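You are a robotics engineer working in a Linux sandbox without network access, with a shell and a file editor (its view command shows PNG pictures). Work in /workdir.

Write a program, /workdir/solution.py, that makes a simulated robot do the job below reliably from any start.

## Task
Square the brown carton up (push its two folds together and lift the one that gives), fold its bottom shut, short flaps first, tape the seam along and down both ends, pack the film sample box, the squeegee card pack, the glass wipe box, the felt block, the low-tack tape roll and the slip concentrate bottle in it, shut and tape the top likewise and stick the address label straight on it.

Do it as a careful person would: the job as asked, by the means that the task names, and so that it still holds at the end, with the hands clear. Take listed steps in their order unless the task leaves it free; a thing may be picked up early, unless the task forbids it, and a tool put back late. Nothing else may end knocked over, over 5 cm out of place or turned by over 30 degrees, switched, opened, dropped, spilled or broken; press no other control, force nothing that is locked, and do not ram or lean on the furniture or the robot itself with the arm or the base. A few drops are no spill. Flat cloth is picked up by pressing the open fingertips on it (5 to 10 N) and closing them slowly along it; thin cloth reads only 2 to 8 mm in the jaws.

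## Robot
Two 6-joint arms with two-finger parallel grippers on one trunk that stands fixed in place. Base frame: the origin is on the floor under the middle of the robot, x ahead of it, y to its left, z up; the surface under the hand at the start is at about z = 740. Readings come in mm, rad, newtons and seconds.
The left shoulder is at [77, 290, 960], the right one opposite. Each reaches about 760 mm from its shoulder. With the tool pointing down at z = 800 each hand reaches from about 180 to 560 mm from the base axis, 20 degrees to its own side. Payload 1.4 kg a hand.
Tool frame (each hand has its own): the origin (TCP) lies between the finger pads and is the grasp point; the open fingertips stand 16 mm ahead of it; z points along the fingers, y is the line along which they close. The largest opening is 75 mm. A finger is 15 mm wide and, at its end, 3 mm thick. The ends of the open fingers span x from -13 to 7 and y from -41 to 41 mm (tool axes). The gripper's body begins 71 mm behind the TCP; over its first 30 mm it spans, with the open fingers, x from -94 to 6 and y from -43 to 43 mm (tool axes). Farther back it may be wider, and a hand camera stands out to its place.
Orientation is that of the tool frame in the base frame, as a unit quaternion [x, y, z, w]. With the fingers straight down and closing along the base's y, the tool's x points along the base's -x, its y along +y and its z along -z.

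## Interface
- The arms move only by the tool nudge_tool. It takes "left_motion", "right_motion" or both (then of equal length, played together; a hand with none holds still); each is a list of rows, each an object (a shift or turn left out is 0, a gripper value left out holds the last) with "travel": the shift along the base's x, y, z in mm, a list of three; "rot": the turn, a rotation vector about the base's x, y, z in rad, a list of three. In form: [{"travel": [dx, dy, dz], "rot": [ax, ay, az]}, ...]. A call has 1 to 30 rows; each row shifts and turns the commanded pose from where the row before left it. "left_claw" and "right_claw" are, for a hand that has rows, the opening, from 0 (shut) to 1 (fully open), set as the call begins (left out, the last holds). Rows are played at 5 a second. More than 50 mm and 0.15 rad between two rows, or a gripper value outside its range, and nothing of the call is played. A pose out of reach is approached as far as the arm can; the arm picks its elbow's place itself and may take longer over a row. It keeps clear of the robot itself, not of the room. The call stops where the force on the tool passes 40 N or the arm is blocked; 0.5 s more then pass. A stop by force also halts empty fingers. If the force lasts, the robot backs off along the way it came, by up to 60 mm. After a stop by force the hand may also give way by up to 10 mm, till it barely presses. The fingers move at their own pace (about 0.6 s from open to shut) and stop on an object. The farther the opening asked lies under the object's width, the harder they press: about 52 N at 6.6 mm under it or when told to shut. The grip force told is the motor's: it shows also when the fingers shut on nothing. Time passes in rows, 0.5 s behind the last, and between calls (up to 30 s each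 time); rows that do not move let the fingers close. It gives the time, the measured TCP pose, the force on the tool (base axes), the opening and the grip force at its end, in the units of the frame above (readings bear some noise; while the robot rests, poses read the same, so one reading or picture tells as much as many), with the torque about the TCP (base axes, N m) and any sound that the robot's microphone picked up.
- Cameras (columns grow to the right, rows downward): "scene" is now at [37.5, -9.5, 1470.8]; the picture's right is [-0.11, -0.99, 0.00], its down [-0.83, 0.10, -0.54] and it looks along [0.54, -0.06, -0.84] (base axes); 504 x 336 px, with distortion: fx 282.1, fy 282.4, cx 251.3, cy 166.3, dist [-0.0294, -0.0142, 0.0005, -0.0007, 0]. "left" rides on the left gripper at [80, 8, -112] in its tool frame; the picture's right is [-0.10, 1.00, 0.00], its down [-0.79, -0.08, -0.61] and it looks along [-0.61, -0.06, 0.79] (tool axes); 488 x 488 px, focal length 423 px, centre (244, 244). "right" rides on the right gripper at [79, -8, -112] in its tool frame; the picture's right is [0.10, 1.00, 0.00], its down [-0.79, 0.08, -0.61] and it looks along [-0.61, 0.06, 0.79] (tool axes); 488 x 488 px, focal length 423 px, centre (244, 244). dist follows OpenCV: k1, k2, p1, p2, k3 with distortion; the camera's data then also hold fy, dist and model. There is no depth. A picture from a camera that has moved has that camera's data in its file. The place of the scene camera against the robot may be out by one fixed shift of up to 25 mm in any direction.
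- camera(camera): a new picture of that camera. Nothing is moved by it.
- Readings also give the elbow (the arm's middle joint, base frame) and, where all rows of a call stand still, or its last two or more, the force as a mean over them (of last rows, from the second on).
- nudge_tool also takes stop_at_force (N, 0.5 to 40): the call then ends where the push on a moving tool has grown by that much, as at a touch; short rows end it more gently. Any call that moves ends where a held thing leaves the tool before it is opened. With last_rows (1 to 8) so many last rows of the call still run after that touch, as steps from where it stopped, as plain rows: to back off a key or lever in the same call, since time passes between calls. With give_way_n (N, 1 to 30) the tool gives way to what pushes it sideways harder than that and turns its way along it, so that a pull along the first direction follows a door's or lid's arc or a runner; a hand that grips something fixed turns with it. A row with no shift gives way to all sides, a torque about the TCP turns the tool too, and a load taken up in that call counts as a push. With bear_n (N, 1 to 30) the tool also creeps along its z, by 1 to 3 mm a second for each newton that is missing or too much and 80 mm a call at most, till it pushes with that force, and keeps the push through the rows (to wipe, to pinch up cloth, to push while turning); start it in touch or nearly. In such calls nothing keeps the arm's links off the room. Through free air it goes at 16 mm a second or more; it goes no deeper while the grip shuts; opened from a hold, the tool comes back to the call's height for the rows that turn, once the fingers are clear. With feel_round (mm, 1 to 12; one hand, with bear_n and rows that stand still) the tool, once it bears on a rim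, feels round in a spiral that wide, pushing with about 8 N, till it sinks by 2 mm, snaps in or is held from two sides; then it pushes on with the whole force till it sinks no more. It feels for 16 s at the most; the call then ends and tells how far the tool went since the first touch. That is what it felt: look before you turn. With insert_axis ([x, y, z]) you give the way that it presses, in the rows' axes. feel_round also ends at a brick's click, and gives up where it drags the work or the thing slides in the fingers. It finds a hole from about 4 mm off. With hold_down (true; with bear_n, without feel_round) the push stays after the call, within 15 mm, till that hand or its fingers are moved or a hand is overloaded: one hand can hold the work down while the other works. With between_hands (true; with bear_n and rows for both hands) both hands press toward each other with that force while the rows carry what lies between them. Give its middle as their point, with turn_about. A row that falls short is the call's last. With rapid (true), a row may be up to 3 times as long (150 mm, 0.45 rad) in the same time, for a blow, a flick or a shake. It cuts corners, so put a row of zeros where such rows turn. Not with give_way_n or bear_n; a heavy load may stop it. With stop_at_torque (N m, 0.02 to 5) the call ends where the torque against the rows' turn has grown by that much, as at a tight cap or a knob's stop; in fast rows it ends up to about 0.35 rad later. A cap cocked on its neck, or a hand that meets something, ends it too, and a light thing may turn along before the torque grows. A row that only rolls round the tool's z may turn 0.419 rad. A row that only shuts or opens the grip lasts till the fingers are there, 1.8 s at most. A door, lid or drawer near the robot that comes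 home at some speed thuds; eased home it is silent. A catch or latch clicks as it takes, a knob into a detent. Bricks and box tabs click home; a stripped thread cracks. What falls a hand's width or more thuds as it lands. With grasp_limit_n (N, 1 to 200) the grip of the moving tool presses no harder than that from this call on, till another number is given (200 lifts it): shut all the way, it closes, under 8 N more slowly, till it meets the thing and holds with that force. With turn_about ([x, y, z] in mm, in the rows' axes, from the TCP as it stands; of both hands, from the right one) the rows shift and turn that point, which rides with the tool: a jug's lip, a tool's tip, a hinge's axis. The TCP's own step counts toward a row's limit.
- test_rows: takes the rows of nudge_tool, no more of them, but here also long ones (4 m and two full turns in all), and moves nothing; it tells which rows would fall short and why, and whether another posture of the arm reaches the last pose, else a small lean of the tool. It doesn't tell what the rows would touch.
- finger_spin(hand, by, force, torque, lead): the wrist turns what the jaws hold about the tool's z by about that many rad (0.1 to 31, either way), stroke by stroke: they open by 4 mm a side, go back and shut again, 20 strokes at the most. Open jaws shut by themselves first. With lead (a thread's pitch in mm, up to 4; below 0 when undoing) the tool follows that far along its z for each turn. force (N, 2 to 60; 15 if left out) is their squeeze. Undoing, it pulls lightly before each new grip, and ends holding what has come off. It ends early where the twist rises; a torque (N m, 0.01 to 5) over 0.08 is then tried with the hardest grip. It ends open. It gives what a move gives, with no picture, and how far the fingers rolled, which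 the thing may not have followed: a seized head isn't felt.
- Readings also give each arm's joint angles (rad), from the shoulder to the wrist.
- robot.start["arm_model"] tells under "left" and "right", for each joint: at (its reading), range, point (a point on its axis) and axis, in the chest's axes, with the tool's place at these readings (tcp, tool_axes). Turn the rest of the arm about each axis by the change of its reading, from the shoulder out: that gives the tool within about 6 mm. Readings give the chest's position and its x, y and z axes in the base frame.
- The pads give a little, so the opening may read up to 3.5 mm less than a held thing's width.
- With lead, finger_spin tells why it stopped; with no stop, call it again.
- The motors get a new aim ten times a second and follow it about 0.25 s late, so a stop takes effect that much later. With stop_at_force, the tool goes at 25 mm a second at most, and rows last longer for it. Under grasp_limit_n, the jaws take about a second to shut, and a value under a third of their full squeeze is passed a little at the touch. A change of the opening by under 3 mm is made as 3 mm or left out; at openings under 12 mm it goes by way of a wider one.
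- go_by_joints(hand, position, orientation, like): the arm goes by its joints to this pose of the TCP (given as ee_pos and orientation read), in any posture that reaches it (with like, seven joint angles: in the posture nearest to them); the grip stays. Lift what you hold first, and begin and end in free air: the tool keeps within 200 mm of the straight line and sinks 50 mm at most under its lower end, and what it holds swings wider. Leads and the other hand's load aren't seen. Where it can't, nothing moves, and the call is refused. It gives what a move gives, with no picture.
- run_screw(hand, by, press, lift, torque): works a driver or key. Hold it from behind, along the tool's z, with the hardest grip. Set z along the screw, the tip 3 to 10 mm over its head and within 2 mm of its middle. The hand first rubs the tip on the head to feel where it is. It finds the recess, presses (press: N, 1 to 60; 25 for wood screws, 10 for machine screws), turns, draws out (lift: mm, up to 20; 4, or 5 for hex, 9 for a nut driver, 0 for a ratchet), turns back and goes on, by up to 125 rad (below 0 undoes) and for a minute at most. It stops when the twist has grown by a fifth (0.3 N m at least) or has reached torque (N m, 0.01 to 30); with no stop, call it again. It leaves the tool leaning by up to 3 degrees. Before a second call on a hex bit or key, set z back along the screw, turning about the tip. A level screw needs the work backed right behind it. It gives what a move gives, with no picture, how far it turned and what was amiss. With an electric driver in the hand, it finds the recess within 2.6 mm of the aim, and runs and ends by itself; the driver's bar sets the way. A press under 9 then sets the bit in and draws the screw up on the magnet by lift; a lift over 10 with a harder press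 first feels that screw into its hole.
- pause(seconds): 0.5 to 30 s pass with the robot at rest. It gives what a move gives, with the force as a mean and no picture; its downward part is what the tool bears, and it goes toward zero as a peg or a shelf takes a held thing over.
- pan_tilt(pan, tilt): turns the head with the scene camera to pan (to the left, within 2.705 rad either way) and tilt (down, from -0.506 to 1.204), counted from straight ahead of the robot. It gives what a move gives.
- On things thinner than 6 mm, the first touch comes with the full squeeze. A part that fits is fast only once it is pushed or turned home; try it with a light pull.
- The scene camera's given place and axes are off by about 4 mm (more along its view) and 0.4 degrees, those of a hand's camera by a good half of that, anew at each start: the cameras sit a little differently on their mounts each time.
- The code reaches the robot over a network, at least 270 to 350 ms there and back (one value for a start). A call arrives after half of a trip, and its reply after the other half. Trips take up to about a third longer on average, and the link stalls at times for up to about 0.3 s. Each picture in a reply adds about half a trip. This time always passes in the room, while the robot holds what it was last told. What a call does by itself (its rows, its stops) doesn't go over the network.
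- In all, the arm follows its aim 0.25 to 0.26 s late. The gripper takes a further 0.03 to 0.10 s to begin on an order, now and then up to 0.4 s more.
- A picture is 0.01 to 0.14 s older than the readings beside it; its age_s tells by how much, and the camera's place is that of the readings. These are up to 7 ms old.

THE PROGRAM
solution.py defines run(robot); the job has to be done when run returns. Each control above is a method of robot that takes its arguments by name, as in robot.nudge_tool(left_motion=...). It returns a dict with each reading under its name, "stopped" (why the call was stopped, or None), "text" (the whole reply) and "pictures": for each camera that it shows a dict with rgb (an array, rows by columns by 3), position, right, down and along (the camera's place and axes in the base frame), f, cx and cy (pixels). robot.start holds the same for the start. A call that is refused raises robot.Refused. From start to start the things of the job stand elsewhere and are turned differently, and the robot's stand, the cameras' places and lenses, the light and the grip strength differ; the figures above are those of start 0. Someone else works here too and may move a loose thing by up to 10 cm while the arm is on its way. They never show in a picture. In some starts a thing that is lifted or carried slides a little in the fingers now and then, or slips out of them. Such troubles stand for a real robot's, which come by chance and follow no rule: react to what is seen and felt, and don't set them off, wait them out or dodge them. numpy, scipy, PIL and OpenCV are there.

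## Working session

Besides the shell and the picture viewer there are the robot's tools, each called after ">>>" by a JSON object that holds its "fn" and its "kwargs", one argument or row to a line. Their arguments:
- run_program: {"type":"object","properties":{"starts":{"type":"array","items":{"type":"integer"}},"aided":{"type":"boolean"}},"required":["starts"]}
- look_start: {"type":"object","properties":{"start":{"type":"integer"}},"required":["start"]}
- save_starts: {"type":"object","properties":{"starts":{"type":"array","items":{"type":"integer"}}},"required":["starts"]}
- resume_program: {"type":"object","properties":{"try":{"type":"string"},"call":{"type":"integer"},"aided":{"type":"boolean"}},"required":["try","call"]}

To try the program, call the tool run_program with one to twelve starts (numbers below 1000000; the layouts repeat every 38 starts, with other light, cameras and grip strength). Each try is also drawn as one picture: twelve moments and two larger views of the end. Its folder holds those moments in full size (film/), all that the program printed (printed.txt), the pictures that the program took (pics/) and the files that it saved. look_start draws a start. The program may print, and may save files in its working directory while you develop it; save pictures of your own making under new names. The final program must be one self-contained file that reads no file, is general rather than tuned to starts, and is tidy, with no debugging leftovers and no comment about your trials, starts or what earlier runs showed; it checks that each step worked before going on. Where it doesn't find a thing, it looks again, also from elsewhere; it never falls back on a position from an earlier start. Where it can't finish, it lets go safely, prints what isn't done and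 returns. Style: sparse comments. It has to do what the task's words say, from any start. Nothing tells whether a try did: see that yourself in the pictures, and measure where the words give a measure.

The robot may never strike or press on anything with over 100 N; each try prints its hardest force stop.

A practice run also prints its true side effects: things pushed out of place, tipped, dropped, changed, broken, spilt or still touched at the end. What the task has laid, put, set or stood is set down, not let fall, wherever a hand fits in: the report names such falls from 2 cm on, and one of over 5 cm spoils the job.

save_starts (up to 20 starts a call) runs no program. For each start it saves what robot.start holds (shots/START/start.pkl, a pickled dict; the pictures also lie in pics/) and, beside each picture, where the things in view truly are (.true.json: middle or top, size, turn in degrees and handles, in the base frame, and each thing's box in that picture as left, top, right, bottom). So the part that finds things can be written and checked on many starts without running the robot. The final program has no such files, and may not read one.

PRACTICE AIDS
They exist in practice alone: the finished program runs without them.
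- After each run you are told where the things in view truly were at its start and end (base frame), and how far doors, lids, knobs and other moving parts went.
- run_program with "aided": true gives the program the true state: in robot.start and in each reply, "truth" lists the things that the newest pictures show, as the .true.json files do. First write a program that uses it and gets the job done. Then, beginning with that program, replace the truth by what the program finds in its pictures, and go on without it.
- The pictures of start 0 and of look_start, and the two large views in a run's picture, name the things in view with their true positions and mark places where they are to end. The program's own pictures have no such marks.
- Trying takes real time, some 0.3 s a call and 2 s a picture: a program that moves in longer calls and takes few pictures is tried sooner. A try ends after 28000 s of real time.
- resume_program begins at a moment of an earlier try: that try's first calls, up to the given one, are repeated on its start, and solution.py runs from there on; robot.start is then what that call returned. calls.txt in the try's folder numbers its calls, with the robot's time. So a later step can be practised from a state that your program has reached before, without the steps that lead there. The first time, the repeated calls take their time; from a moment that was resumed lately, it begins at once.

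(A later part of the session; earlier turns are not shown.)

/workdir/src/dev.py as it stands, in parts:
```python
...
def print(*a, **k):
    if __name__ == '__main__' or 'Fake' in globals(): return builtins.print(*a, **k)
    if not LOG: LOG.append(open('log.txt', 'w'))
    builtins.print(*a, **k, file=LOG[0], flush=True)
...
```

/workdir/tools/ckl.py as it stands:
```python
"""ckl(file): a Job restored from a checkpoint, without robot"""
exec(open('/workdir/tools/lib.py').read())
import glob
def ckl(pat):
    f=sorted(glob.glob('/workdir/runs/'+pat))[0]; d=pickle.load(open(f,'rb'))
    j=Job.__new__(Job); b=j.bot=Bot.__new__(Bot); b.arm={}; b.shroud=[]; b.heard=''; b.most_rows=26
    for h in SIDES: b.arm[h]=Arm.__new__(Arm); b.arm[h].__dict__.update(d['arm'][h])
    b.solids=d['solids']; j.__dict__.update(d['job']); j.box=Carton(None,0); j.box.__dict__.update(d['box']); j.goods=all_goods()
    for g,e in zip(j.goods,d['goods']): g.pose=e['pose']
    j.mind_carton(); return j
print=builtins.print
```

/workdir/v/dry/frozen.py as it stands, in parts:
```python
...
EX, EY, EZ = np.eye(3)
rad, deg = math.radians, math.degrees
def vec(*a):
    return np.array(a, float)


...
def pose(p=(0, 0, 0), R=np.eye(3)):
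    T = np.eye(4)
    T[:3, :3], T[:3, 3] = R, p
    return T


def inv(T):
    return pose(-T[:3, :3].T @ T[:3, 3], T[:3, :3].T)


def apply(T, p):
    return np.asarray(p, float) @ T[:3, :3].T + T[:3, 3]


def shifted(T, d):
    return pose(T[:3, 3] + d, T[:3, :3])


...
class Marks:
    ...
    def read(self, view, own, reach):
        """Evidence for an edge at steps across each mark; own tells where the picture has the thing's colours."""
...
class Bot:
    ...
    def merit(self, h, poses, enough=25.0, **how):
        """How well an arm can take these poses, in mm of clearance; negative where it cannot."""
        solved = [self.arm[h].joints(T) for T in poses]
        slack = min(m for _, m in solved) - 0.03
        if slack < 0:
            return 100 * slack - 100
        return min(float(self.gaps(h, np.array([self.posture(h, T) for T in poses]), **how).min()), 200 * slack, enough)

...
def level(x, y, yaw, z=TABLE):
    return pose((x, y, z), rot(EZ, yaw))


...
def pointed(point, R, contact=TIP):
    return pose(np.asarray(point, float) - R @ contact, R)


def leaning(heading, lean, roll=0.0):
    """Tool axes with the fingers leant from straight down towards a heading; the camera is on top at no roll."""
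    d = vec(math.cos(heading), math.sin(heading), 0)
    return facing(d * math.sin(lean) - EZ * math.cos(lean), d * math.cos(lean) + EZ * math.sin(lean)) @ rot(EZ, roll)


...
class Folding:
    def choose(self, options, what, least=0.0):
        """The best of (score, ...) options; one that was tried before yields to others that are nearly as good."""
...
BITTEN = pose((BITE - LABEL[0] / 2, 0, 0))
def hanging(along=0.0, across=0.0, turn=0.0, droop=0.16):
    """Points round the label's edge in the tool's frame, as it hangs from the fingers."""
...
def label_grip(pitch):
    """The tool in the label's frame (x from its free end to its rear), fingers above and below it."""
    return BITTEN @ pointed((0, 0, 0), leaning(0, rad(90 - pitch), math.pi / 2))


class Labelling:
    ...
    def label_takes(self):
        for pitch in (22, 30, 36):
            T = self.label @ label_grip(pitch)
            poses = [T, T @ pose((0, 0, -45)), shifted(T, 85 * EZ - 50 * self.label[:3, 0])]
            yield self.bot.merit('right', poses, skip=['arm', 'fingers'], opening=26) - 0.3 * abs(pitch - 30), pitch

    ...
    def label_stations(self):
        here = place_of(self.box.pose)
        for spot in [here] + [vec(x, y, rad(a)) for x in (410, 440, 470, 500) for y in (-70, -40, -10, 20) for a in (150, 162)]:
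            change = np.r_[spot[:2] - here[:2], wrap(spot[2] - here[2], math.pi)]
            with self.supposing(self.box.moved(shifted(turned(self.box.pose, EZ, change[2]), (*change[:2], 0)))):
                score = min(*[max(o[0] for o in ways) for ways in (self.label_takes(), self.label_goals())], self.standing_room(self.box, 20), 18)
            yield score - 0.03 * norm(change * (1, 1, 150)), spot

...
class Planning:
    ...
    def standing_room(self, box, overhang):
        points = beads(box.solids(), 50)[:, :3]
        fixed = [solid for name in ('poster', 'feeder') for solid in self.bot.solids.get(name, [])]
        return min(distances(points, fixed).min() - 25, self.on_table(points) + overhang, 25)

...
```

```bash
cd /workdir; export OMP_NUM_THREADS=1; tools/e <<'E'
sub('label','''    return BITTEN @ pointed((0, 0, 0), leaning(0, rad(90 - pitch), math.pi / 2))
''','''    return BITTEN @ pointed((0, 0, 0), leaning(0, rad(90 - pitch), math.pi / 2))


def in_fingers(along, across, turn):
    """The label's frame against that of one which is held straight."""
    return BITTEN @ level(along, across, turn, 0) @ inv(BITTEN)
''')
sub('label','''        for pitch in (22, 30, 36):
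            T = self.label @ label_grip(pitch)
            poses = [T, T @ pose((0, 0, -45)), shifted(T, 85 * EZ - 50 * self.label[:3, 0])]
            yield self.bot.merit('right', poses, skip=['arm', 'fingers'], opening=26) - 0.3 * abs(pitch - 30), pitch

    def label_goals(self):''','''        for pitch, askew in itertools.product((22, 30, 36), (0, -13, 13, -24, 24)):
            T = self.label @ in_fingers(0, 0, -rad(askew)) @ label_grip(pitch)
            poses = [T, T @ pose((0, 0, -45)), shifted(T, 85 * EZ - 50 * self.label[:3, 0])]
            yield self.bot.merit('right', poses, skip=['arm', 'fingers'], opening=26) - 0.3 * abs(pitch - 30) - abs(askew), pitch, askew

    def label_goals(self, askew):''')
sub('label','''            T = shifted(goal @ label_grip(35), 3 * EZ)''','''            T = shifted(goal @ in_fingers(0, 0, -askew) @ label_grip(35), 3 * EZ)''')
sub('label','''                score = min(*[max(o[0] for o in ways) for ways in (self.label_takes(), self.label_goals())], self.standing_room(self.box, 20), 18)
''','''                score, _, askew = max(self.label_takes())
                score = min(score, max(o[0] for o in self.label_goals(rad(askew))), self.standing_room(self.box, 20), 18)
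''')
sub('label','''        grip = label_grip(*self.choose(self.label_takes(), 'take the label', -8))
''','''        pitch, askew = self.choose(self.label_takes(), 'take the label', -8)
        self.askew = rad(askew)
        grip = in_fingers(0, 0, -self.askew) @ label_grip(pitch)
''')
sub('label','''        b.arm['right'].holds = np.c_[hanging(), np.full(len(hanging()), 12)]''','''        b.arm['right'].holds = np.c_[hanging(turn=self.askew), np.full(len(hanging()), 12)]''')
sub('label','''        points = apply(T, hanging()[[8, 9, 22, 23]])''','''        points = apply(T, hanging(turn=self.askew)[[8, 9, 22, 23]])''')
sub('label','''            return np.eye(4)
        own''','''            return in_fingers(0, 0, self.askew)
        own''')
sub('label','''vec(0, 0, 0, 0.16, 0, 0, 0), vec(5''','''vec(0, 0, self.askew, 0.16, 0, 0, 0), vec(5''')
sub('label','''        return BITTEN @ level(*x[:3], 0) @ inv(BITTEN) if found else None''','''        return in_fingers(*x[:3]) if found else None''')
sub('label','''        spot, = self.choose(self.label_goals(), 'lay the label', -8)
        goal = self.box.pose @ spot
''','''        spot, = self.choose(self.label_goals(self.askew), 'lay the label', -8)
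        goal = self.box.pose @ spot @ in_fingers(0, 0, -self.askew)
''')
sub('job','''        self.tried, self.attempt = collections.Counter(), 0''','''        self.tried, self.attempt, self.askew = collections.Counter(), 0, 0.0''')
E
grep -n "^def level" -A3 src/*.py
cat > /tmp/l.py <<'E'
exec(open('/workdir/tools/ckl.py').read())
import time
j=ckl('105_start224/ck_1659*'); b=j.bot
print([(round(a),p,v) for a,p,v in j.label_takes()])
t=time.time(); s=sorted(j.label_stations(),key=lambda o:-o[0]); print(time.time()-t, s[:4])
print([round(o[0]) for o in j.label_goals(rad(13))])
E
python3 /tmp/l.py; grep -n "" runs/105_start224/calls.txt | sed -n 808,815p | cut -c1-150; sed -n 150,230p src/dev.py
```

```text
src/shapes.py:76:def level(x, y, yaw, z=TABLE):
src/shapes.py-77-    return pose((x, y, z), rot(EZ, yaw))
src/shapes.py-78-
src/shapes.py-79-
[(-107, 22, 0), (-155, 22, -13), (-3, 22, 13), (-213, 22, -24), (-1, 22, 24), (-115, 30, 0), (-163, 30, -13), (7, 30, 13), (-212, 30, -24), (1, 30, 24), (-122, 36, 0), (-169, 36, -13), (-3, 36, 13), (-213, 36, -24), (-1, 36, 24)]
0.6595053672790527 [(6.480763214885059, array([410. , -70. ,   2.6])), (6.2588370876908686, array([440. , -70. ,   2.6])), (5.713498417420543, array([410. , -70. ,   2.8])), (5.593755308661965, array([440. , -70. ,   2.8]))]
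[-145, -92, -171, -127]
808:808 1654.7 s nudge_tool
809:809 1656.1 s nudge_tool
810:810 1656.5 s camera
811:811 1659.5 s nudge_tool
812:812 1659.8 s camera
813:813 1660.7 s camera
814:814 1662.9 s nudge_tool
815:815 1664.0 s nudge_tool
    if B is not None:
        T = things(b.last); A = b.memo.setdefault('flaps', {})
        A.update({tuple(n.split()[2:4]): rad(x['now']) for n, x in T.items() if n.endswith('flap')})
        c = Carton(B, th); c.flaps.update(A); b.solids['carton'] = c.solids()
    return B, th

VERBOSE = [0]
import builtins
LOG = []
def print(*a, **k):
    if __name__ == '__main__' or 'Fake' in globals(): return builtins.print(*a, **k)
    if not LOG: LOG.append(open('log.txt', 'w'))
    builtins.print(*a, **k, file=LOG[0], flush=True)
class DevJob(Job):
    def __init__(s, robot):
        s.fake = type(robot).__name__ == 'Fake'; QUIET[0] = True
        robot = robot if s.fake else Counted(robot)
        Job.__init__(s, robot); s.gauge = np.eye(4); s.shots = 0; s.T = {}
        S = robot.start
        if s.fake: return robot.setup(s)
        if S['time_s'] > 0:
            import glob, os
            c = []
            for f in glob.glob('/workdir/runs/*/ck_*.pkl'):
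                t, x, y = map(float, os.path.basename(f)[:-4].split('_')[1:4])
                if -0.5 < S['time_s'] - t < 15 and abs(x - S['left_joint angles'][0]) < 0.01 and abs(y - S['right_ee_pos'][0]) < 1.5: c.append((abs(S['time_s'] - t) // 2, -os.path.getmtime(f), f))
            print('resume', min(c)[2]); s.restore(min(c)[2])
    def restore(s, f):
        d = pickle.load(open(f, 'rb')); b = s.bot
        for h in SIDES: b.arm[h].__dict__.update(d['arm'][h])
        b.solids = d['solids']; s.__dict__.update(d['job']); s.box = Carton(None, 0); s.box.__dict__.update(d['box']); s.mind_carton(); GAUGE[0] = s.gauge
        for g, e in zip(s.goods, d['goods']): g.pose = e['pose']; g.__dict__.update({k: v for k, v in e.items() if k not in g.__dict__})
    def ck(s, t=''):
        if s.fake: return print('CK', t, '%.0fs' % s.bot.last['time_s'], 'cpu %.0f' % time.process_time())
        b = s.bot; L = b.last
        d = dict(arm={h: a.__dict__ for h, a in b.arm.items()}, solids=b.solids, box=s.box.__dict__, goods=[g.__dict__ for g in s.goods], job={k: v for k, v in s.__dict__.items() if k not in ('bot', 'box', 'goods', 'fake', 'shots')})
        pickle.dump(d, open('ck_%.1f_%.3f_%.1f_%s.pkl' % (L['time_s'], L['left_joint angles'][0], L['right_ee_pos'][0], t.replace(' ', '-')), 'wb'))
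        print('CK', t, '%.0fs' % L['time_s'], 'call +%d' % NCALL[0], 'cpu %.0f' % time.process_time())
    def saw(s, name, v):
        if s.fake: return
        s.shots += 1; s.T.update(things(s.bot.last))
        pickle.dump(dict(rgb=v.rgb.astype(np.uint8), open=np.packbits(v.open > 0), pose=v.pose, focal=v.focal, centre=v.centre, dist=v.dist, truth=things(s.bot.last), gauge=s.gauge, name=name,
                         box=s.box and dict(s.box.__dict__), taped=s.taped, at={h: s.bot.at(h) for h in SIDES}, w={h: s.bot.width(h) for h in SIDES}, gun=s.gun), open('v%03d.pkl' % s.shots, 'wb'))
    def calibrated(s, S):
        c = s.T.get('brown carton'); print('cal', [round(e.left) for _, _, e in S], s.scene_error[:3], len(s.places))
        if c:
            t = level(*c['centre'][:2], rad(c['yaw'])) @ pose((75, 0, 0)); m = place_of(s.box.pose)
            s.gauge = pose(np.r_[m[:2] - t[:2, 3], 0]); GAUGE[0] = s.gauge; print('gauge', s.gauge[:2, 3], deg(wrap(m[2] - rad(c['yaw']))))
    def truebox(s):
        B, th = box_true(s.bot.last)
        return (None, th) if B is None else (s.gauge @ B, th)
    def surveyed(s, v, box, share, cov, sup):
        B, th = s.truebox(); o = 'survey v%d %.0fs %.2f %.2f %d at %d,%d,%d y%d sh%d' % (s.shots, s.bot.last['time_s'], share, cov, sup, *box.pose[:3, 3], deg(heading_of(box.pose[:3, 0])), deg(box.shear))
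        T = things(s.bot.last); fl = {k: deg(a) for k, a in box.flaps.items()}
        if B is not None: o += ' | err %s r%s sh%.0f' % ((box.pose[:3, 3] - B[:3, 3]).round().astype(int), np.degrees(rotvec(box.pose @ inv(B))).round().astype(int), deg(box.shear - th))
        for k, a in fl.items():
            x = T.get('brown carton %s %s flap' % k)
            if k[1] not in s.taped and (abs(a) > 4 or x and abs(x['now']) > 4): o += ' %s%s%d/%s' % (k[0][0].upper(), k[1][0], a, '%d' % x['now'] if x else '?')
        print(o)
    def confirmed(s, v, parts, share, cov): print('   confirm v%d %.2f %.2f' % (s.shots, share, cov), np.concatenate(corners_of(parts)).mean(0).round())
    def stocked(s, g, P, v):
        x = s.T.get(g.name)
        print('   stock v%d' % s.shots, g.name[:5], '%.2f' % v.score, 'MISSING' if P is None else P[:2, 3].round().astype(int), '' if P is None or not x else 'err %s %.0f' % ((P[:2, 3] - apply(s.gauge, x['centre'])[:2]).round(), 0 if g.is_round else deg(wrap(heading_of(P[:3, 0]) - rad(x['yaw']), math.pi))))
    def rep(s, S, t):
        if not s.fake: print('  roll', t, s.roller(S).round(0), 'F', (s.bot.push('right') @ S[:3, :3]).round(0), boxline(s.bot)[:22])
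    def tipnote(s): s.note('tips')
    def shot(s, t, h='right'):
        if s.fake: return
        b = s.bot; s.look(h); print('   ' + t, 'v%d' % s.shots, 'w', b.width(h))
    def note(s, t):
        if not s.fake: state(s.bot, '   ' + t + ''.join(' %s%s' % (h[0], np.round(s.bot.last[h + '_contact_force']).astype(int)) for h in SIDES) * VERBOSE[0])
    def troubled(s, name, why, attempt):
        if s.fake: raise why
        if not isinstance(why, Trouble): import traceback; print(traceback.format_exc()[-900:])
        builtins.print('TROUBLE %.0fs' % s.bot.last['time_s'], name, str(why)[:90]); s.ck('trouble')
        if attempt >= MAXTRY[0]: raise RuntimeError('too many')
MAXTRY = [6]
```

```bash
cd /workdir; export OMP_NUM_THREADS=1; tools/e <<'E'
sub('label','''                score = min(score, max(o[0] for o in self.label_goals(rad(askew))), self.standing_room(self.box, 20), 18)
''','''                score = min(score + abs(askew), max(o[0] for o in self.label_goals(rad(askew))), self.standing_room(self.box, 20), 18)
''')
sub('label','for a in (150, 162)]','for a in (150, 162, 174)]')
E
python3 /tmp/l.py; for s in 219 224; do echo == $s; grep -B22 -A12 "could not take" runs/105_start$s/log.txt | cut -c1-130; done; echo; grep -B14 -A12 "push gave way" runs/105_start216/log.txt | cut -c1-150
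```

```text
[(-107, 22, 0), (-155, 22, -13), (-3, 22, 13), (-213, 22, -24), (-1, 22, 24), (-115, 30, 0), (-163, 30, -13), (7, 30, 13), (-212, 30, -24), (1, 30, 24), (-122, 36, 0), (-169, 36, -13), (-3, 36, 13), (-213, 36, -24), (-1, 36, 24)]
1.0372099876403809 [(17.086909825588048, array([410. , -70. ,   2.6])), (16.86498369839363, array([440. , -70. ,   2.6])), (16.319645028123418, array([410. , -70. ,   2.8])), (16.199901919364954, array([440. , -70. ,   2.8]))]
[-145, -92, -171, -127]
== 219
   stock v75 glass 1.54 [612   0] 
   stock v75 low-t 1.83 [357 357] 
   stock v75 squee 1.70 [523 326] 
   stock v75 film  1.80 [642 231] 
   stock v75 felt  1.68 [624 127] 
   stock v75 slip  1.65 [324 266] 
   choose reach the glass wipe box [-0.5, 'left', 60, 180]
   confirm v76 0.77 0.97 [613.   4. 754.]
   dragged 819s nobox  | l e-16,3,-23 F1,-2,0 r e-2,-1,0 F-1,0,0 
   confirm v77 0.73 0.96 [614.  -1. 754.]
   choose reach the glass wipe box [-0.3, 'left', 48, 180]
   confirm v78 0.76 0.95 [613.   3. 754.]
   dragged 835s nobox  | l e-19,4,-24 F0,-1,0 r e-3,-1,0 F-1,0,0 
   confirm v79 0.88 0.94 [613.   0. 754.]
   choose reach the glass wipe box [-0.5, 'left', 60, 180]
   confirm v80 0.73 0.97 [612.   5. 754.]
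   dragged 852s nobox  | l e-14,4,-23 F1,-1,0 r e-3,-1,0 F-1,0,0 
   confirm v81 0.72 0.96 [615.   1. 754.]
   choose reach the glass wipe box [-9.0, 'right', 35, 180]
   confirm v82 0.95 0.97 [613.  -3. 754.]
   dragged 871s nobox  | l e1,0,3 F0,0,2 r e10,-11,-1 F2,-1,4 
   confirm v83 0.92 0.98 [582.  32. 754.]
glass wipe box: could not take the glass wipe box
CK trouble 874s call +437 cpu 91
survey v85 885s 0.83 0.98 110 at 360,43,794 y-35 sh89
   poster [710.92, -94.04, 0.09, 0.52, 423.13, 304.43]
   stock v85 glass 0.00 MISSING 
   stock v85 low-t 1.84 [357 356] 
   stock v85 squee 1.71 [523 326] 
   stock v85 film  1.80 [642 231] 
   stock v85 felt  1.68 [623 127] 
   stock v85 slip  1.65 [325 266] 
   choose reach the glass wipe box [-0.2, 'left', 35, 180]
   confirm v86 0.87 0.97 [582.  34. 754.]
   dragged 904s nobox  | l e4,-5,1 F1,-1,3 r e-2,0,-1 F0,0,-1 
== 224
   confirm v89 0.41 0.94 [635. 163. 764.]
survey v91 906s 0.89 0.98 108 at 381,37,794 y-37 sh89
   poster [772.28, -65.26, 0.05, 0.51, 422.93, 304.46]
   stock v91 glass 1.75 [641 118] 
   stock v91 low-t 1.84 [507 446] 
   stock v91 squee 1.72 [529 327] 
   stock v91 film  1.79 [632 264] 
   stock v91 felt  1.78 [363 238] 
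   stock v91 slip  1.56 [402 349] 
   choose reach the glass wipe box [0.0, 'left', 35, 180]
   confirm v92 0.55 0.86 [629. 123. 764.]
survey v94 920s 0.88 0.98 111 at 381,38,794 y-38 sh89
   poster [772.26, -65.26, 0.05, 0.51, 422.94, 304.49]
   stock v94 glass 1.75 [641 118] 
   stock v94 low-t 1.85 [507 446] 
   stock v94 squee 1.72 [530 328] 
   stock v94 film  1.82 [632 264] 
   stock v94 felt  1.80 [363 238] 
   stock v94 slip  1.56 [402 349] 
   seek glass wipe box [640.8 117.6]
   choose look from close by [34.2, 2414, 1.0]
   stock v95 glass 1.80 [649 120] 
glass wipe box: could not take the glass wipe box
CK trouble 928s call +433 cpu 105
survey v97 937s 0.88 0.98 106 at 381,37,794 y-37 sh89
   poster [772.3, -65.25, 0.05, 0.51, 422.84, 304.45]
   stock v97 glass 1.75 [649 120] 
   stock v97 low-t 1.86 [507 446] 
   stock v97 squee 1.72 [529 328] 
   stock v97 film  1.81 [632 264] 
   stock v97 felt  1.77 [362 238] 
   stock v97 slip  1.56 [402 349] 
   choose reach the glass wipe box [-0.1, 'left', 48, 180]
   confirm v98 0.63 0.95 [645. 124. 754.]
   dragged 955s nobox  | l e-13,8,-25 F4,-1,-3 r e-1,-1,2 F0,0,1 

survey v41 342s 0.90 0.98 98 at 435,119,817 y-70 sh78
survey v41 342s 0.90 0.98 98 at 435,119,817 y-70 sh78
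survey v41 342s 0.73 0.96 67 at 444,92,816 y-71 sh101
survey v42 346s 0.90 0.98 97 at 435,118,817 y-70 sh78
   fork 356s nobox  | l e0,-4,1 F0,2,-1 r e1,15,7 F1,2,9 
   fork 358s nobox  | l e0,-4,1 F0,2,0 r e-23,8,-6 F0,0,13 
   alone 362s nobox  | l e1,1,-1 F0,0,1 r e-23,3,-8 F-1,0,13 
   most 366s nobox  | l e1,2,-1 F0,1,1 r e-6,-3,12 F-2,-4,12 
survey v43 373s 0.87 0.98 99 at 431,141,818 y-73 sh89
survey v43 373s 0.75 0.97 78 at 427,157,816 y-72 sh76
survey v43 373s 0.85 0.99 97 at 430,142,818 y-73 sh87
survey v43 373s 0.87 0.98 99 at 431,141,818 y-73 sh89
CK square the carton up 373s call +180 cpu 61
   choose stand the carton up [17.1, 'left', 25, 30, 0]
stand it bottom up: an arm was stopped on its way: the push gave way
CK trouble 381s call +181 cpu 62
survey v45 390s 0.86 0.98 99 at 431,140,818 y-73 sh89
   poster [680.74, 73.03, -0.03, 0.51, 423.99, 304.62]
   stock v45 glass 1.66 [558 513] 
   stock v45 low-t 1.86 [416 451] 
   stock v45 squee 1.83 [409 570] 
   stock v45 film  1.75 [590 379] 
   stock v45 felt  1.77 [292 479] 
   stock v45 slip  1.77 [319 382] 
   choose stand the carton up [13.2, 'left', 15, 30, 0]
survey v46 400s 0.85 0.98 69 at 431,141,818 y-73 sh89
   pinched w2.7 408s nobox  | l e2,1,5 F1,1,1 r e-4,3,-1 F0,0,-1 
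```

```bash
cd /workdir; grep -B18 -A6 "has not taken" runs/105_start218/log.txt | cut -c1-140; grep -B8 -A8 "found no way" runs/105_start213/log.txt runs/105_start222/log.txt | cut -d- -f2- | cut -c1-140; grep -h "label at\|held label" runs/105_start*/log.txt
```

```text
   choose turn the tape gun [18.5, 35, 390, -430]
   confirm v53 0.87 0.98 [ 416. -415.  769.]
   gun gripped w21.6 546s nobox  | l e4,4,-1 F1,1,-2 r e-1,1,-2 F0,0,-3 
   confirm v54 0.86 0.93 [ 372. -447.  769.]
   gun gripped w21.6 575s nobox  | l e4,4,0 F0,1,-1 r e0,-1,0 F0,-1,-1 
   grip v55 [-0.7  0.1  0.5  0. ]
CK gun bottom 578s call +251 cpu 86
survey v56 587s 0.90 0.99 73 at 434,-54,866 y-35 sh89 Fb49/? Bb49/? Lb90/? Rb92/?
   grip v57 [ 0.  -3.  -0.   9.2]
   seam held 597s nobox  | l e-10,6,1 F-2,2,18 r e0,0,-2 F0,0,0 
survey v58 597s 0.89 0.98 63 at 432,-54,866 y-34 sh87 Fb90/? Bb90/? Lb90/? Rb90/?
CK held 597s call +262 cpu 88
  roll (-125.5, -51.0) [-126.    0.  -51.] F [-0.  0. -0.] nobox 
   >> [605.1] heard: rip
  roll (-125.5, -51.0) [-126.   -1.  -52.] F [-5. -0. -1.] nobox 
  roll (-125.5, -30) [-126.    0.  -30.] F [-5. -0. -2.] nobox 
  roll (-125.5, -9) [-126.    0.   -9.] F [-4. -0. -1.] nobox 
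  roll (-125.5, -9) [-125.   -2.  -12.] F [-0. -1. -0.] nobox 
fold and tape the bottom: the tape has not taken
CK trouble 614s call +273 cpu 88
   >> [624.4] heard: snap
   rebase left [ 1.6  6.6 -1.9]
survey v60 639s 0.86 0.97 82 at 431,-53,866 y-35 sh89 Fb90/? Bb90/? Lb90/? Rb90/?
   poster [717.58, 33.9, -0.04, 0.51, 423.33, 304.18]
   stock v60 glass 1.70 [627 281] 
--
   tape shown v61 True 0.0 7
survey v62 639s 0.90 0.97 136 at 430,-53,866 y-35 sh89 Fb49/? Bb52/? Lb90/? Rb90/?
CK shut bottom 639s call +286 cpu 92
   confirm v63 0.88 0.92 [ 386. -452.  769.]
   gun gripped w21.6 660s nobox  | l e0,-1,0 F0,0,0 r e0,-1,-1 F0,0,-1 
   grip v64 [-2.1  0.3  1.5  0. ]
CK gun bottom 663s call +297 cpu 92
survey v65 672s 0.87 0.99 70 at 430,-52,866 y-35 sh89 Fb49/? Bb52/? Lb90/? Rb90/?
   grip v66 [-0.3 -2.8 -0.   7.4]
   seam held 682s nobox  | l e-13,8,3 F-4,2,18 r e-2,1,1 F0,0,0 
survey v67 682s 0.90 0.98 60 at 429,-52,866 y-35 sh88 Fb90/? Bb90/? Lb90/? Rb90/?
CK held 682s call +308 cpu 94
  roll (-125.5, -51.0) [-125.    0.  -50.] F [-0. -0.  0.] nobox 
   >> [691.2] heard: rip
  roll (-125.5, -51.0) [-126.   -1.  -51.] F [-5. -1. -0.] nobox 
  roll (-125.5, -30) [-126.    1.  -29.] F [-5. -0. -1.] nobox 
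  roll (-125.5, -9) [-125.    1.  -12.] F [-4. -0. -1.] nobox 
  roll (-125.5, -9) [-125.    1.  -11.] F [ 0. -0. -0.] nobox 
fold and tape the bottom: the tape has not taken
CK trouble 698s call +318 cpu 94
   >> [708.1] heard: snap
survey v69 723s 0.86 0.97 80 at 430,-54,866 y-35 sh89 Fb90/? Bb90/? Lb90/? Rb90/?
   poster [717.53, 33.93, -0.04, 0.51, 423.26, 304.21]
   stock v69 glass 1.70 [627 281] 
   stock v69 low-t 1.86 [301 365] 
survey v56 537s 0.81 0.94 54 at 427,-25,866 y-27 sh90 Fb20/? Bb-7/? Lb89/? Rb90/?
   pinned 544s nobox  | l e-2,1,-1 F-1,0,5 r e0,0,-4 F3,2,-1 
   press 550s nobox  | l e-2,1,-1 F-1,0,4 r e1,1,-2 F4,2,6 
   press 552s nobox  | l e-2,1,-1 F-1,0,4 r e2,2,-5 F7,4,4 
   press 554s nobox  | l e-3,0,-1 F0,0,4 r e1,1,-11 F8,5,3 
   press 556s nobox  | l e-2,2,-1 F-2,1,5 r e-1,-2,-10 F1,1,5 
survey v57 558s 0.84 0.96 39 at 425,-26,866 y-29 sh90 Fb90/? Bb-7/? Lb90/? Rb90/?
   best -23.87752799943178
runs/105_start213/log.txt:fold and tape the bottom: found no way to fold the long bottom flaps
CK trouble 558s call +257 cpu 71
survey v59 570s 0.84 0.96 123 at 425,-27,865 y-29 sh91 Fb90/? Bb-7/? Lb90/? Rb90/?
   poster [689.64, 76.85, -0.0, 0.51, 422.75, 303.45]
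   stock v59 glass 1.77 [564 575] 
   stock v59 low-t 1.61 [274 455] 
   stock v59 squee 1.75 [348 569] 
   stock v59 film  1.77 [592 282] 
   stock v59 felt  1.70 [378 358] 
-
  roll (8, 12) [ 7. -1. 13.] F [-1. -2.  8.] nobox 
   >> [546.1] heard: rip, rip, rip
  roll (60, 12) [59. -3. 12.] F [-1. -3.  5.] nobox 
   >> [550.6] heard: rip
  miss [-10.   0.  -1.]
   >> [551.8] heard: rip
  roll (102, 12) [102.   0.  11.] F [-1. -1.  7.] nobox 
   best -6.00188778206157
runs/105_start222/log.txt:fold and tape the bottom: found no way to hold the carton
CK trouble 552s call +247 cpu 97
   >> [562.9] heard: snap
survey v56 579s 0.94 0.99 104 at 441,-95,866 y-51 sh89 Fb90/? Bb90/? Lb90/? Rb90/?
   poster [726.22, 16.19, -0.0, 0.51, 422.75, 303.54]
   stock v56 glass 1.79 [631 398] 
   stock v56 low-t 1.86 [342 253] 
   stock v56 squee 1.82 [637  95] 
   stock v56 film  1.83 [610 249] 
   held label v137 [ 3.5  2.4  0.5 14.4] 0.98814476 [8, 8, 9]
   label at [ 1.8 18.1  0. ] 1.2344534604589386
   held label v119 [ 0.5  2.9  1.  11.9] 0.9618452 [6, 8, 6]
   label at [ 3.1 33.1  0. ] 1.0249411141197606
   held label v136 [ 6.1  1.8 -0.4 13.3] 0.9528203 [10, 10, 7]
   label at [ 0.3 31.4  0. ] 1.0090810723024992
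   held label v128 [-4.2 -0.8 -0.1 12.2] 0.9869984 [5, 5, 5]
   label at [ 0.6 30.2  0. ] 0.343074966213655
   held label v136 [  0.   35.   -9.5 104.9] 0.0 [23, 88, 99]
   held label v140 [ 1.2  2.1 -0.1 13.4] 0.991101 [9, 6, 9]
   label at [ 3.1 29.5  0. ] 0.5435809738962122
   held label v140 [-2.9 -0.8  2.2 10.7] 0.93530726 [9, 10, 8]
   label at [-0.2 32.9  0. ] 2.1179596996724044
   label at [-2.7 29.6  0. ] 0.4861301424319792
   held label v133 [ 0.2  2.2 -1.9 19. ] 0.98186344 [5, 5, 15]
   label at [11.6 20.3  0. ] 2.732692417801827
   held label v122 [ 1.   0.5 -0.1 13.6] 0.98962873 [12, 9, 9]
   label at [ 1.6 30.8  0. ] 0.31800027249835866
   held label v134 [-1.2  2.6  0.1 11.3] 0.98024476 [10, 10, 7]
   label at [-3.4 27.   0. ] 3.7146279304857868
   held label v147 [-2.9 -4.4  0.4 12.6] 0.98794353 [5, 5, 79]
   label at [-1.9 28.3  0. ] 1.192953300032333
```

```bash
cd /workdir; for d in runs/10[145]_start*; do echo -n "$(basename $d): "; grep -E "^   grip v|has not taken|seam held" $d/log.txt | awk '/grip v/{g=$0; sub(/.*\[/,"",g); sub(/\]/,"",g); n=split(g,a," "); last=a[n]} /seam held/{printf "%s ", last} /not taken/{printf "FAIL "}'; echo; done; sed -n '/def tape(self/,/def tape_down/p' src/tape.py; sed -n '/def check_grip/,/^    def [a-z_]*(self/p' src/tape.py
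```

```text
101_start152: 1.3 0.9 
101_start155: 
101_start159: 1.1 -2.9 
101_start167: -0.4 
101_start168: 0.7 -0.2 -0.4 -0.5 
101_start169: 0.5 -0.2 
101_start170: 1.6 
101_start171: 0.9 0.3 
101_start172: 0.3 0.5 
101_start173: 1.1 1.1 
101_start174: -0.6 -0.2 
101_start185: 0.6 1.7 
104_start191: 2.3 1.9 
104_start192: 1. 9.9 
104_start194: 2.6 3.2 1.1 
104_start195: 1.6 
104_start196: -0.1 1.2 
104_start198: 0.2 0.1 
104_start199: 1.8 4.7 FAIL 1.3 
104_start200: 1.5 1.2 
104_start201: 0.6 0.2 5.2 
104_start202: 5.8 1.2 
104_start203: 0. 0.7 
104_start204: 2. 5.8 FAIL 1.6 
105_start213: 1.5 0.8 
105_start214: 0.9 0.6 
105_start215: -0. -0.1 
105_start216: 2.9 1.2 
105_start217: 0.3 0.3 
105_start218: 9.2 FAIL 7.4 FAIL -0.2 0.8 
105_start219: -0. 0.4 
105_start220: -0.1 -0.1 
105_start221: 2. 0.8 
105_start222: 0.6 0.9 1.1 
105_start224: 2.5 0.5 
105_start225: 1.4 1.1 
    def tape(self, end):
        """Hold the flaps shut with the left hand and run the tape up the right end, along the seam and down the left end."""
        b, box = self.bot, self.box
        S = self.seam(end)
        edges = [apply(inv(S) @ box.crease(wall, end, box.flaps[wall, end]), (0, 0, FLAP))[1] for wall in LONG]
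        middle, span = np.mean(edges), np.clip(np.ptp(edges) + 28, 64, 75)
        self.together(right=self.tape_path(S)[0], left=self.seam_hold(S, 80, middle), claw={'left': span}, speed=180)
        if self.stirred():
            raise Trouble('the carton has been moved')
        if not self.has_gun():
            b.arm['right'].release()
            raise Slip('the tape gun is not in the fingers')
        self.see_grip(1.5, 0.5, 0.5, 0.1)
        b.arm['right'].contact = apply(inv(self.gun_grip), ROLLER)
        b.settle('left')
        b.move(left=self.seam_hold(S, 38, middle), speed=60)
        b.move(left=self.seam_hold(S, 20, middle / 2), press={'left': -10 * EZ}, speed=30)
        stop = b.move(left=self.seam_hold(S, 0), press={'left': -16 * EZ}, claw={'left': 26}, speed=18)
        self.note('seam held') #DEV
        box.flaps.update({(wall, end): math.pi / 2 for wall in RIM})
        if stop or b.error('left')[2] > 16 or not self.survey():
            raise Trouble('the flaps do not close')
        self.ck('held') #DEV
        S = self.tape_up(self.seam(end))
        self.tape_along(S)
        self.tape_down(S)

    def tape_up(self, S):
        """Start the tape on the right end; gives the seam's frame as the wall was felt to be."""
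        b = self.bot
        self.glide(S, LEAN_IN, (-END_ROLL - 14, -TAIL), speed=60)
        b.settle('right')
        self.roll_to(S, -END_ROLL, -TAIL, LEAN_IN, (0, 0, 0), speed=20)
        self.roll_to(S, -END_ROLL, -TAIL, LEAN_IN, (5.5, 0, 0))
        self.roll_to(S, -END_ROLL, -30, LEAN_IN, (5.5, 0, 0), speed=25)
        b.heard = ''
        S = S @ pose((self.roller(S)[0] + END_ROLL, 0, 0))
        self.roll_to(S, -END_ROLL, -9, LEAN_IN, (4.5, 0, 0), speed=15)
        self.roll_to(S, -END_ROLL, -9, LEAN_IN, (0, 0, 0))
        self.listen()
        return S

    def tape_along(self, S):
        b = self.bot
        self.glide(S, LEAN_IN, (-END_ROLL - 3, 8), (-119, 17))
        self.roll_to(S, -103, 15, LEAN_IN, (0, 0, 0), speed=20)
        self.roll_to(S, -102, 12, LEAN_IN, (0, 0, -5))
        self.roll_to(S, -85, 12, LEAN_IN + 3, (0, 0, -6), speed=20)
        self.roll_to(S, -45, 12, -8, (0, 0, -7), pull=1.0)
        self.roll_to(S, 8, 12, 0, (0, 0, -9), pull=1.0)
        self.listen()
        b.move(press={'left': np.zeros(3)}, least=3)
        b.move(left=shifted(b.aim('left'), S[:3, :3] @ (30, 0, 50)), speed=80)
        b.travel(left=self.aside('left'), claw={'left': 0})
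        self.roll_to(S, 60, 12, 18, (0, 0, -7), pull=1.0)
        self.roll_to(S, 102, 12, LEAN_OUT - 12, (0, 0, -5.5), speed=25)
        self.listen()

    def tape_down(self, S):
```

```bash
cd /workdir; sed -n '/def has_gun/,/def tape_path/p' src/tape.py | head -150; sed -n '/def tape_down/,$p' src/tape.py; sed -n '/def side_hold/,/^$/p' src/tape.py; sed -n '/def listen/,/^$/p' src/tape.py
```

```text
    def has_gun(self):
        return abs(self.bot.width('right') - 21.5) < 3

    def grip_gun(self, grip):
        """Take the gun by its handle; False if it was not where it should be."""
        b, arm = self.bot, self.bot.arm['right']
        self.alone('right', shifted(self.gun @ grip, 60 * EZ), claw={'right': 60})
        b.settle('right')
        if not self.find_gun():
            return False
        b.move(right=shifted(self.gun @ grip, 30 * EZ), speed=80)
        b.move(right=self.gun @ grip, speed=80)
        b.settle('right', within=2, tries=1)
        b.move(claw={'right': 0}, rest=3)
        self.note('gun gripped w%.1f' % b.width('right')) #DEV
        self.gun_grip = WORK_GRIP
        if grip is WORK_GRIP:
            self.see_grip(8, 2, 5, 1e-3)
        if not self.has_gun() or norm(b.error('right')) > 10 or norm((self.gun_grip - WORK_GRIP)[:3, 3]) > 14:
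            self.gun_lies(shifted(self.gun, self.gun[:3, 0] * (WORK_GRIP - self.gun_grip)[0, 3]))
            b.move(claw={'right': 60}, rest=2)
            b.move(right=shifted(self.gun @ grip, 60 * EZ))
            return False
        arm.grasp(4.3, apply(inv(grip), (20, 0, 0)), gun_balls(grip), 60)
        drawn = [shifted(self.gun, -k * self.label[:3, 0]) for k in range(0, 36, 5)]
        self.gun = next((G for G in drawn if self.off_label(G) > 3), drawn[-1])
        self.gun_home = self.gun if self.gun_home is None else self.gun_home
        del b.solids['gun']
        b.move(right=[shifted(self.gun @ grip, z * EZ) for z in (4, 45)], speed=60)
        return True

    def lay_gun(self, G, grip):
        b, arm = self.bot, self.bot.arm['right']
        b.travel(right=shifted(G @ grip, 45 * EZ), speed=160)
        b.move(right=shifted(G @ grip, 22 * EZ), speed=80)
        b.settle('right', within=2.5, tries=1)
        b.move(right=G @ grip, speed=40)
        arm.release()
        b.move(right=G @ grip, rest=1)
        b.move(claw={'right': 60}, rest=2)
        b.move(right=shifted(G @ grip, 60 * EZ), speed=120)
        self.gun_lies(G)

    def gun_spots(self, grip):
        """Places near the gun's own where it can be laid from a grip and taken the other way round."""
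        others, roll = self.besides('gun'), apply(self.gun, ROLL)
        for turn, x, y in itertools.product(range(35, 96, 10), range(330, 571, 30), range(-640, -309, 30)):
            G = pose((x, y, GUN_LEVEL), rot(EZ, rad(turn))) @ pose(-ROLL)
            points = beads(gun_solids(G), 25)[:, :3]
            room = min(distances(points, others).min() - 25, self.on_table(points) + 15, 20)
            if room > -5 and min(solve_arm('right', G @ g)[1] for g in (grip, WORK_GRIP)) > 0:
                room = min(room, self.off_work(gun_solids(G)), self.gun_merit(G, grip), self.gun_merit(G, WORK_GRIP), self.off_label(G))
                yield room - 0.03 * (turn + norm((x + 50, y + 30) - roll[:2])), turn, x, y, G

    def carry_grip(self, *places):
        """The most upright grip on the gun's handle that can be had at these places."""
        grips = [(min(self.gun_merit(G, grip) for G in places) - 3 * k, grip) for k, grip in enumerate(CARRY_GRIPS)]
        return self.choose(grips, 'reach the tape gun', -20)[0]

    def gun_slides(self):
        """Ways to take the handle aslant, and how far the gun can then slide towards the arm."""
        others, inward = self.besides('gun'), unit((foot('right') - self.gun[:3, 3]) * (1, 1, 0))
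        for x, lean, side, way in itertools.product((-60, -85), (25, -25, 35, -35, 45, -45, 52, -52), (1, -1), (60, 90, 120, 150)):
            grip, G = pose((x, -19, 2), rot(EX, rad(lean)) @ facing(-EZ, side * EX)), shifted(self.gun, way * inward)
            points = beads(gun_solids(G), 25)[:, :3]
            room = min(distances(points, others).min() - 25, self.on_table(points) + 15, self.gun_merit(self.gun, grip), self.gun_merit(G, grip), 12)
            yield room + 0.05 * way - 0.1 * abs(lean), x, lean, side, grip, G

    def fetch_gun(self):
        """Slide the gun nearer if it lies out of reach; False if it does not."""
        b = self.bot
        if max(self.gun_merit(self.gun, grip) for grip in [WORK_GRIP, *CARRY_GRIPS]) > -15:
            return False
        *_, grip, G = self.choose(self.gun_slides(), 'reach the tape gun', -15)
        self.alone('right', shifted(self.gun @ grip, 60 * EZ), claw={'right': 56})
        b.settle('right')
        before = self.gun
        if self.find_gun():
            G = G @ inv(before) @ self.gun
            b.move(right=[hover(self.gun @ grip), self.gun @ grip], speed=60)
            b.settle('right', within=2, tries=1)
            b.move(claw={'right': 0}, rest=4, grasp_limit_n=30)
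            self.note('gun aslant w%.1f' % b.width('right')) #DEV
            b.move(right=G @ grip, speed=40, rest=1)
            self.note('gun slid w%.1f' % b.width('right')) #DEV
            b.move(claw={'right': 56}, rest=2)
            b.move(right=hover(G @ grip), speed=80)
            self.gun_lies(G)
            self.take_stock()
        return True

    def take_gun(self):
        """Get the gun into the hand ready for taping, turning it on the table first if need be."""
        for _ in range(8):
            if self.fetch_gun():
                continue
            grip = WORK_GRIP if self.gun_merit(self.gun, WORK_GRIP) > 0 else self.carry_grip(self.gun)
            spot = None if grip is WORK_GRIP else self.choose(self.gun_spots(grip), 'turn the tape gun', -16)[-1]
            if self.grip_gun(grip):
                if spot is None:
                    return
                self.lay_gun(spot, grip)
        raise Trouble('could not take the tape gun')

    def return_gun(self):
        for _ in range(5):
            if abs(twist(inv(self.gun_home) @ self.gun) * (1, 1, 1, 150, 150, 150)).max() < 15:
                return
            if self.fetch_gun():
                continue
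            places = self.gun, self.gun_home
            grip = WORK_GRIP if min(self.gun_merit(G, WORK_GRIP) for G in places) > 15 else self.carry_grip(*places)
            if self.grip_gun(grip):
                self.lay_gun(self.gun_home, grip)
                self.find_gun()
        raise Trouble('could not put the tape gun back')

    def seam(self, end):
        """Frame on the shut flaps: x along the seam from right to left, z up."""
        B = self.box.pose
        x = unit(B[:3, 0] * (1, 1, 0))
        x = x * np.sign(x @ (-0.4, 1, 0))
        return pose(apply(B, (0, 0, END[end] * (RIM['front'] + BOARD))), np.column_stack([x, cross(EZ, x), EZ]))

    def tape_path(self, S):
    def tape_down(self, S):
        b = self.bot
        *_, roll, hold = self.choose(self.side_hold(S), 'hold the carton', -5)
        steep = next((a for a in (52, 48) if b.arm['right'].joints(gun_at(S, END_ROLL, -36, rad(a)) @ self.gun_grip)[1] > 0.03), LEAN_OUT)
        b.travel(left=shifted(hold, 45 * EZ))
        b.move(left=hold, speed=50)
        for force in (17, 14, 11, 8)[0 if roll == 180 else 2:]:
            if not b.move(left=hold, press={'left': -force * EZ}, least=4):
                break
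        self.ck('side') #DEV
        self.roll_to(S, 103, 12, LEAN_OUT - 12, (0, 0, 0))
        self.glide(S, LEAN_OUT, (121, 15), (END_ROLL + 4, 6))
        self.roll_to(S, END_ROLL + 2, -16, steep, (0, 0, 0), speed=20)
        self.roll_to(S, END_ROLL, -15, steep, (-4.5, 0, 0))
        self.roll_to(S, END_ROLL, -36, steep, (-5, 0, 0), speed=25)
        self.listen()
        self.roll_to(S, END_ROLL, -TAIL, (steep + LEAN_OUT) / 2, (-5, 0, 0), speed=25)
        b.heard = ''
        self.ck('down') #DEV
        for lean in (36, 29, 22, 15):
            self.roll_to(S, END_ROLL + 0.4 * (LEAN_OUT - lean), -TAIL, lean, (-3, 0, 0))
            if 'snap' in b.heard:
                break
        self.roll_to(S, END_ROLL + 25, -TAIL, lean, (0, 0, 0))
        b.move(press={'left': np.zeros(3)}, least=3)
        b.move(left=shifted(b.aim('left'), 50 * EZ), right=gun_at(S, END_ROLL + 40, -TAIL + 30, rad(lean)) @ self.gun_grip, speed=60)
        b.arm['right'].contact = TIP
        b.travel(left=self.aside('left'))
    def side_hold(self, S):
        """Where the left hand can bear on the carton while the gun goes down the far end; a pad's corner could dig into the board."""
        b, left = self.bot, self.bot.arm['left']
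        postures = np.array([b.posture('right', T) for T in self.tape_path(S)[4:]])
        gun, bare = (b.arm['right'].balls(postures, 22, skip) for skip in ([], ['load']))
        for s, heading, lean, roll in itertools.product((-60, -30, 0, 30, 60), (105, 120, 135, 150), (40, 55), (180, 120)):
            T = S @ pointed((s, -50, 0), leaning(rad(heading), rad(lean), rad(roll)))
            score = b.merit('left', [shifted(T, 12 * EZ), shifted(T, 45 * EZ)], skip=['arm', 'carton'], opening=0)
            if score > 0:
                q = b.posture('left', T)
                leading = q - torques('left', q, apply(T, TIP), 16 * EZ) / STIFFNESS
                score = min(score, ball_gaps(gun, left.balls(q, 0)).min() - 10, ball_gaps(bare, left.balls(leading, 0)).min() - 58)
            yield score - 0.02 * abs(s) - 0.4 * max(score, 0) * (roll != 180), s, heading, lean, roll, T

    def listen(self):
        """Check by ear that tape has come off the roll since last time, and is still whole."""
        heard, self.bot.heard = self.bot.heard, ''
        if 'rip' not in heard or 'snap' in heard:
            raise Trouble('the tape has not taken')
```

```bash
cd /workdir; grep -A45 "found no way to hold" runs/105_start222/log.txt | grep -v stock | cut -c1-130; grep -B22 "found no way to hold" runs/105_start222/log.txt | cut -c1-130
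```

```text
fold and tape the bottom: found no way to hold the carton
CK trouble 552s call +247 cpu 97
   >> [562.9] heard: snap
survey v56 579s 0.94 0.99 104 at 441,-95,866 y-51 sh89 Fb90/? Bb90/? Lb90/? Rb90/?
   poster [726.22, 16.19, -0.0, 0.51, 422.75, 303.54]
survey v57 579s 0.93 0.99 105 at 441,-95,866 y-51 sh89 Fb90/? Bb90/? Lb90/? Rb90/?
   tape shown v57 True 1.0 11
   confirm v58 0.86 0.93 [ 376. -479.  769.]
   gun gripped w21.8 597s nobox  | l e-3,0,-7 F0,1,-6 r e0,1,-2 F-1,0,-1 
   grip v59 [-0.  -0.7  1.3  0. ]
CK gun bottom 599s call +270 cpu 100
survey v60 608s 0.89 0.99 84 at 440,-95,866 y-51 sh89 Fb90/? Bb90/? Lb90/? Rb90/?
   grip v61 [ 0.4 -1.9 -0.   0.9]
   seam held 618s nobox  | l e-10,11,-1 F-2,2,18 r e0,-2,-5 F0,0,0 
survey v62 618s 0.90 0.99 69 at 440,-97,866 y-51 sh89 Fb90/? Bb90/? Lb90/? Rb90/?
CK held 618s call +281 cpu 102
  roll (-125.5, -51.0) [-125.    1.  -53.] F [-0. -1.  0.] nobox 
   >> [626.2] heard: rip
  roll (-125.5, -51.0) [-125.   -0.  -51.] F [-5. -1. -0.] nobox 
   >> [628.1] heard: rip
  roll (-125.5, -30) [-125.    1.  -30.] F [-5. -1. -1.] nobox 
   >> [631.2] heard: rip
  roll (-125.5, -9) [-125.    1.  -12.] F [-5. -1. -0.] nobox 
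  roll (-125.5, -9) [-125.    1.  -10.] F [-0. -0. -0.] nobox 
  roll (-103, 15) [-103.    2.   12.] F [-0.  0.  1.] nobox 
   >> [640.2] heard: rip
  roll (-102, 12) [-104.   -0.   12.] F [-0.  0.  6.] nobox 
  miss [-12.  -2.  -0.]
   >> [643.7] heard: rip
  roll (-85, 12) [-85.   1.  12.] F [-1.  1.  7.] nobox 
   >> [646.4] heard: rip
  roll (-45, 12) [-48.  -0.  12.] F [-1.  0.  8.] nobox 
   >> [649.6] heard: rip, rip
  roll (8, 12) [ 8. -0. 13.] F [-1. -0.  9.] nobox 
   >> [662.7] heard: rip, rip, rip
  roll (60, 12) [61.  1. 12.] F [-1.  0.  8.] nobox 
   >> [667.2] heard: rip, rip
  roll (102, 12) [101.   1.  11.] F [-0.  0.  7.] nobox 
   choose hold the carton [-5.6, 60, 150, 55, 120]
CK side 676s call +310 cpu 103
   >> [511.1] heard: rip
  roll (-125.5, -30) [-125.    1.  -33.] F [-5. -1. -1.] nobox 
   >> [513.6] heard: rip
  roll (-125.5, -9) [-125.    1.   -8.] F [-5. -0. -0.] nobox 
  roll (-125.5, -9) [-125.    1.  -10.] F [-0. -0. -0.] nobox 
  roll (-103, 15) [-104.    1.   12.] F [-0.  0.  0.] nobox 
   >> [522.7] heard: rip
  roll (-102, 12) [-105.   -2.   12.] F [-0. -1.  6.] nobox 
  miss [-11.  -4.   0.]
   >> [526.2] heard: rip
  roll (-85, 12) [-88.  -1.  12.] F [-1. -0.  7.] nobox 
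   >> [528.9] heard: rip
  roll (-45, 12) [-45.  -1.  12.] F [-1. -2.  7.] nobox 
   >> [533.0] heard: rip, rip
  roll (8, 12) [ 7. -1. 13.] F [-1. -2.  8.] nobox 
   >> [546.1] heard: rip, rip, rip
  roll (60, 12) [59. -3. 12.] F [-1. -3.  5.] nobox 
   >> [550.6] heard: rip
  miss [-10.   0.  -1.]
   >> [551.8] heard: rip
  roll (102, 12) [102.   0.  11.] F [-1. -1.  7.] nobox 
   best -6.00188778206157
fold and tape the bottom: found no way to hold the carton
```

```bash
cd /workdir; grep -n "def see_grip" -A26 src/*.py | cut -d- -f3-; grep -n "class Slip" -A3 src/*.py; grep -n "Slip" src/*.py; grep -n "^def rotvec" -A4 src/*.py; grep -n "def grasp" -A10 src/bot.py
```

```text
src/tape.py:63:    def see_grip(self, *spread):
        """Correct how the gun sits in the fingers: shifted along the tool's axes, and pivoted between the pads."""
        def grip(x):
            return self.gun_grip @ small((*x[:3], 0, x[3], 0))
        hand = self.bot.at('right')
        x = fit_hub(self.look('right'), lambda x: hand @ inv(grip(x)), vec(*spread))
        print('   grip v%d' % self.shots, x * (1, 1, 1, 57.3)) #DEV
        self.gun_grip = grip(x)

    def has_gun(self):
        return abs(self.bot.width('right') - 21.5) < 3

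    def grip_gun(self, grip):
        """Take the gun by its handle; False if it was not where it should be."""
        b, arm = self.bot, self.bot.arm['right']
        self.alone('right', shifted(self.gun @ grip, 60 * EZ), claw={'right': 60})
        b.settle('right')
        if not self.find_gun():
            return False
        b.move(right=shifted(self.gun @ grip, 30 * EZ), speed=80)
        b.move(right=self.gun @ grip, speed=80)
        b.settle('right', within=2, tries=1)
        b.move(claw={'right': 0}, rest=3)
        self.note('gun gripped w%.1f' % b.width('right')) #DEV
        self.gun_grip = WORK_GRIP
        if grip is WORK_GRIP:
            self.see_grip(8, 2, 5, 1e-3)
src/bot.py:9:class Slip(Trouble):
src/bot.py-10-    """A thing has left the fingers, so the step at hand cannot go on."""
src/bot.py-11-
src/bot.py-12-
src/bot.py:9:class Slip(Trouble):
src/bot.py:225:                    raise Slip('a thing slipped out of the %s hand' % lost[0])
src/fold.py:60:        except Slip:
src/tape.py:274:            raise Slip('the tape gun is not in the fingers')
src/geom.py:49:def rotvec(R):
src/geom.py-50-    return Rotation.from_matrix(R[:3, :3]).as_rotvec()
src/geom.py-51-
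src/geom.py-52-
src/geom.py-53-def pose(p=(0, 0, 0), R=np.eye(3)):
70:    def grasp(self, weight, centre, holds, opening):
71-        """Note a thing as held, with the pose and opening at which it can be set down again."""
72-        self.load, self.holds, self.taken = (weight, centre), holds, (self.aim, opening)
73-
74-    def release(self):
75-        self.load, self.holds, self.taken = (0.0, np.zeros(3)), np.zeros((0, 4)), None
76-
77-    def balls(self, Q, opening=None, skip=()):
78-        hand = hand_balls(self.side, self.opening if opening is None else opening, 'fingers' not in skip)
79-        return arm_balls(self.side, Q, hand if 'load' in skip else np.r_[hand, self.holds])
80-
```

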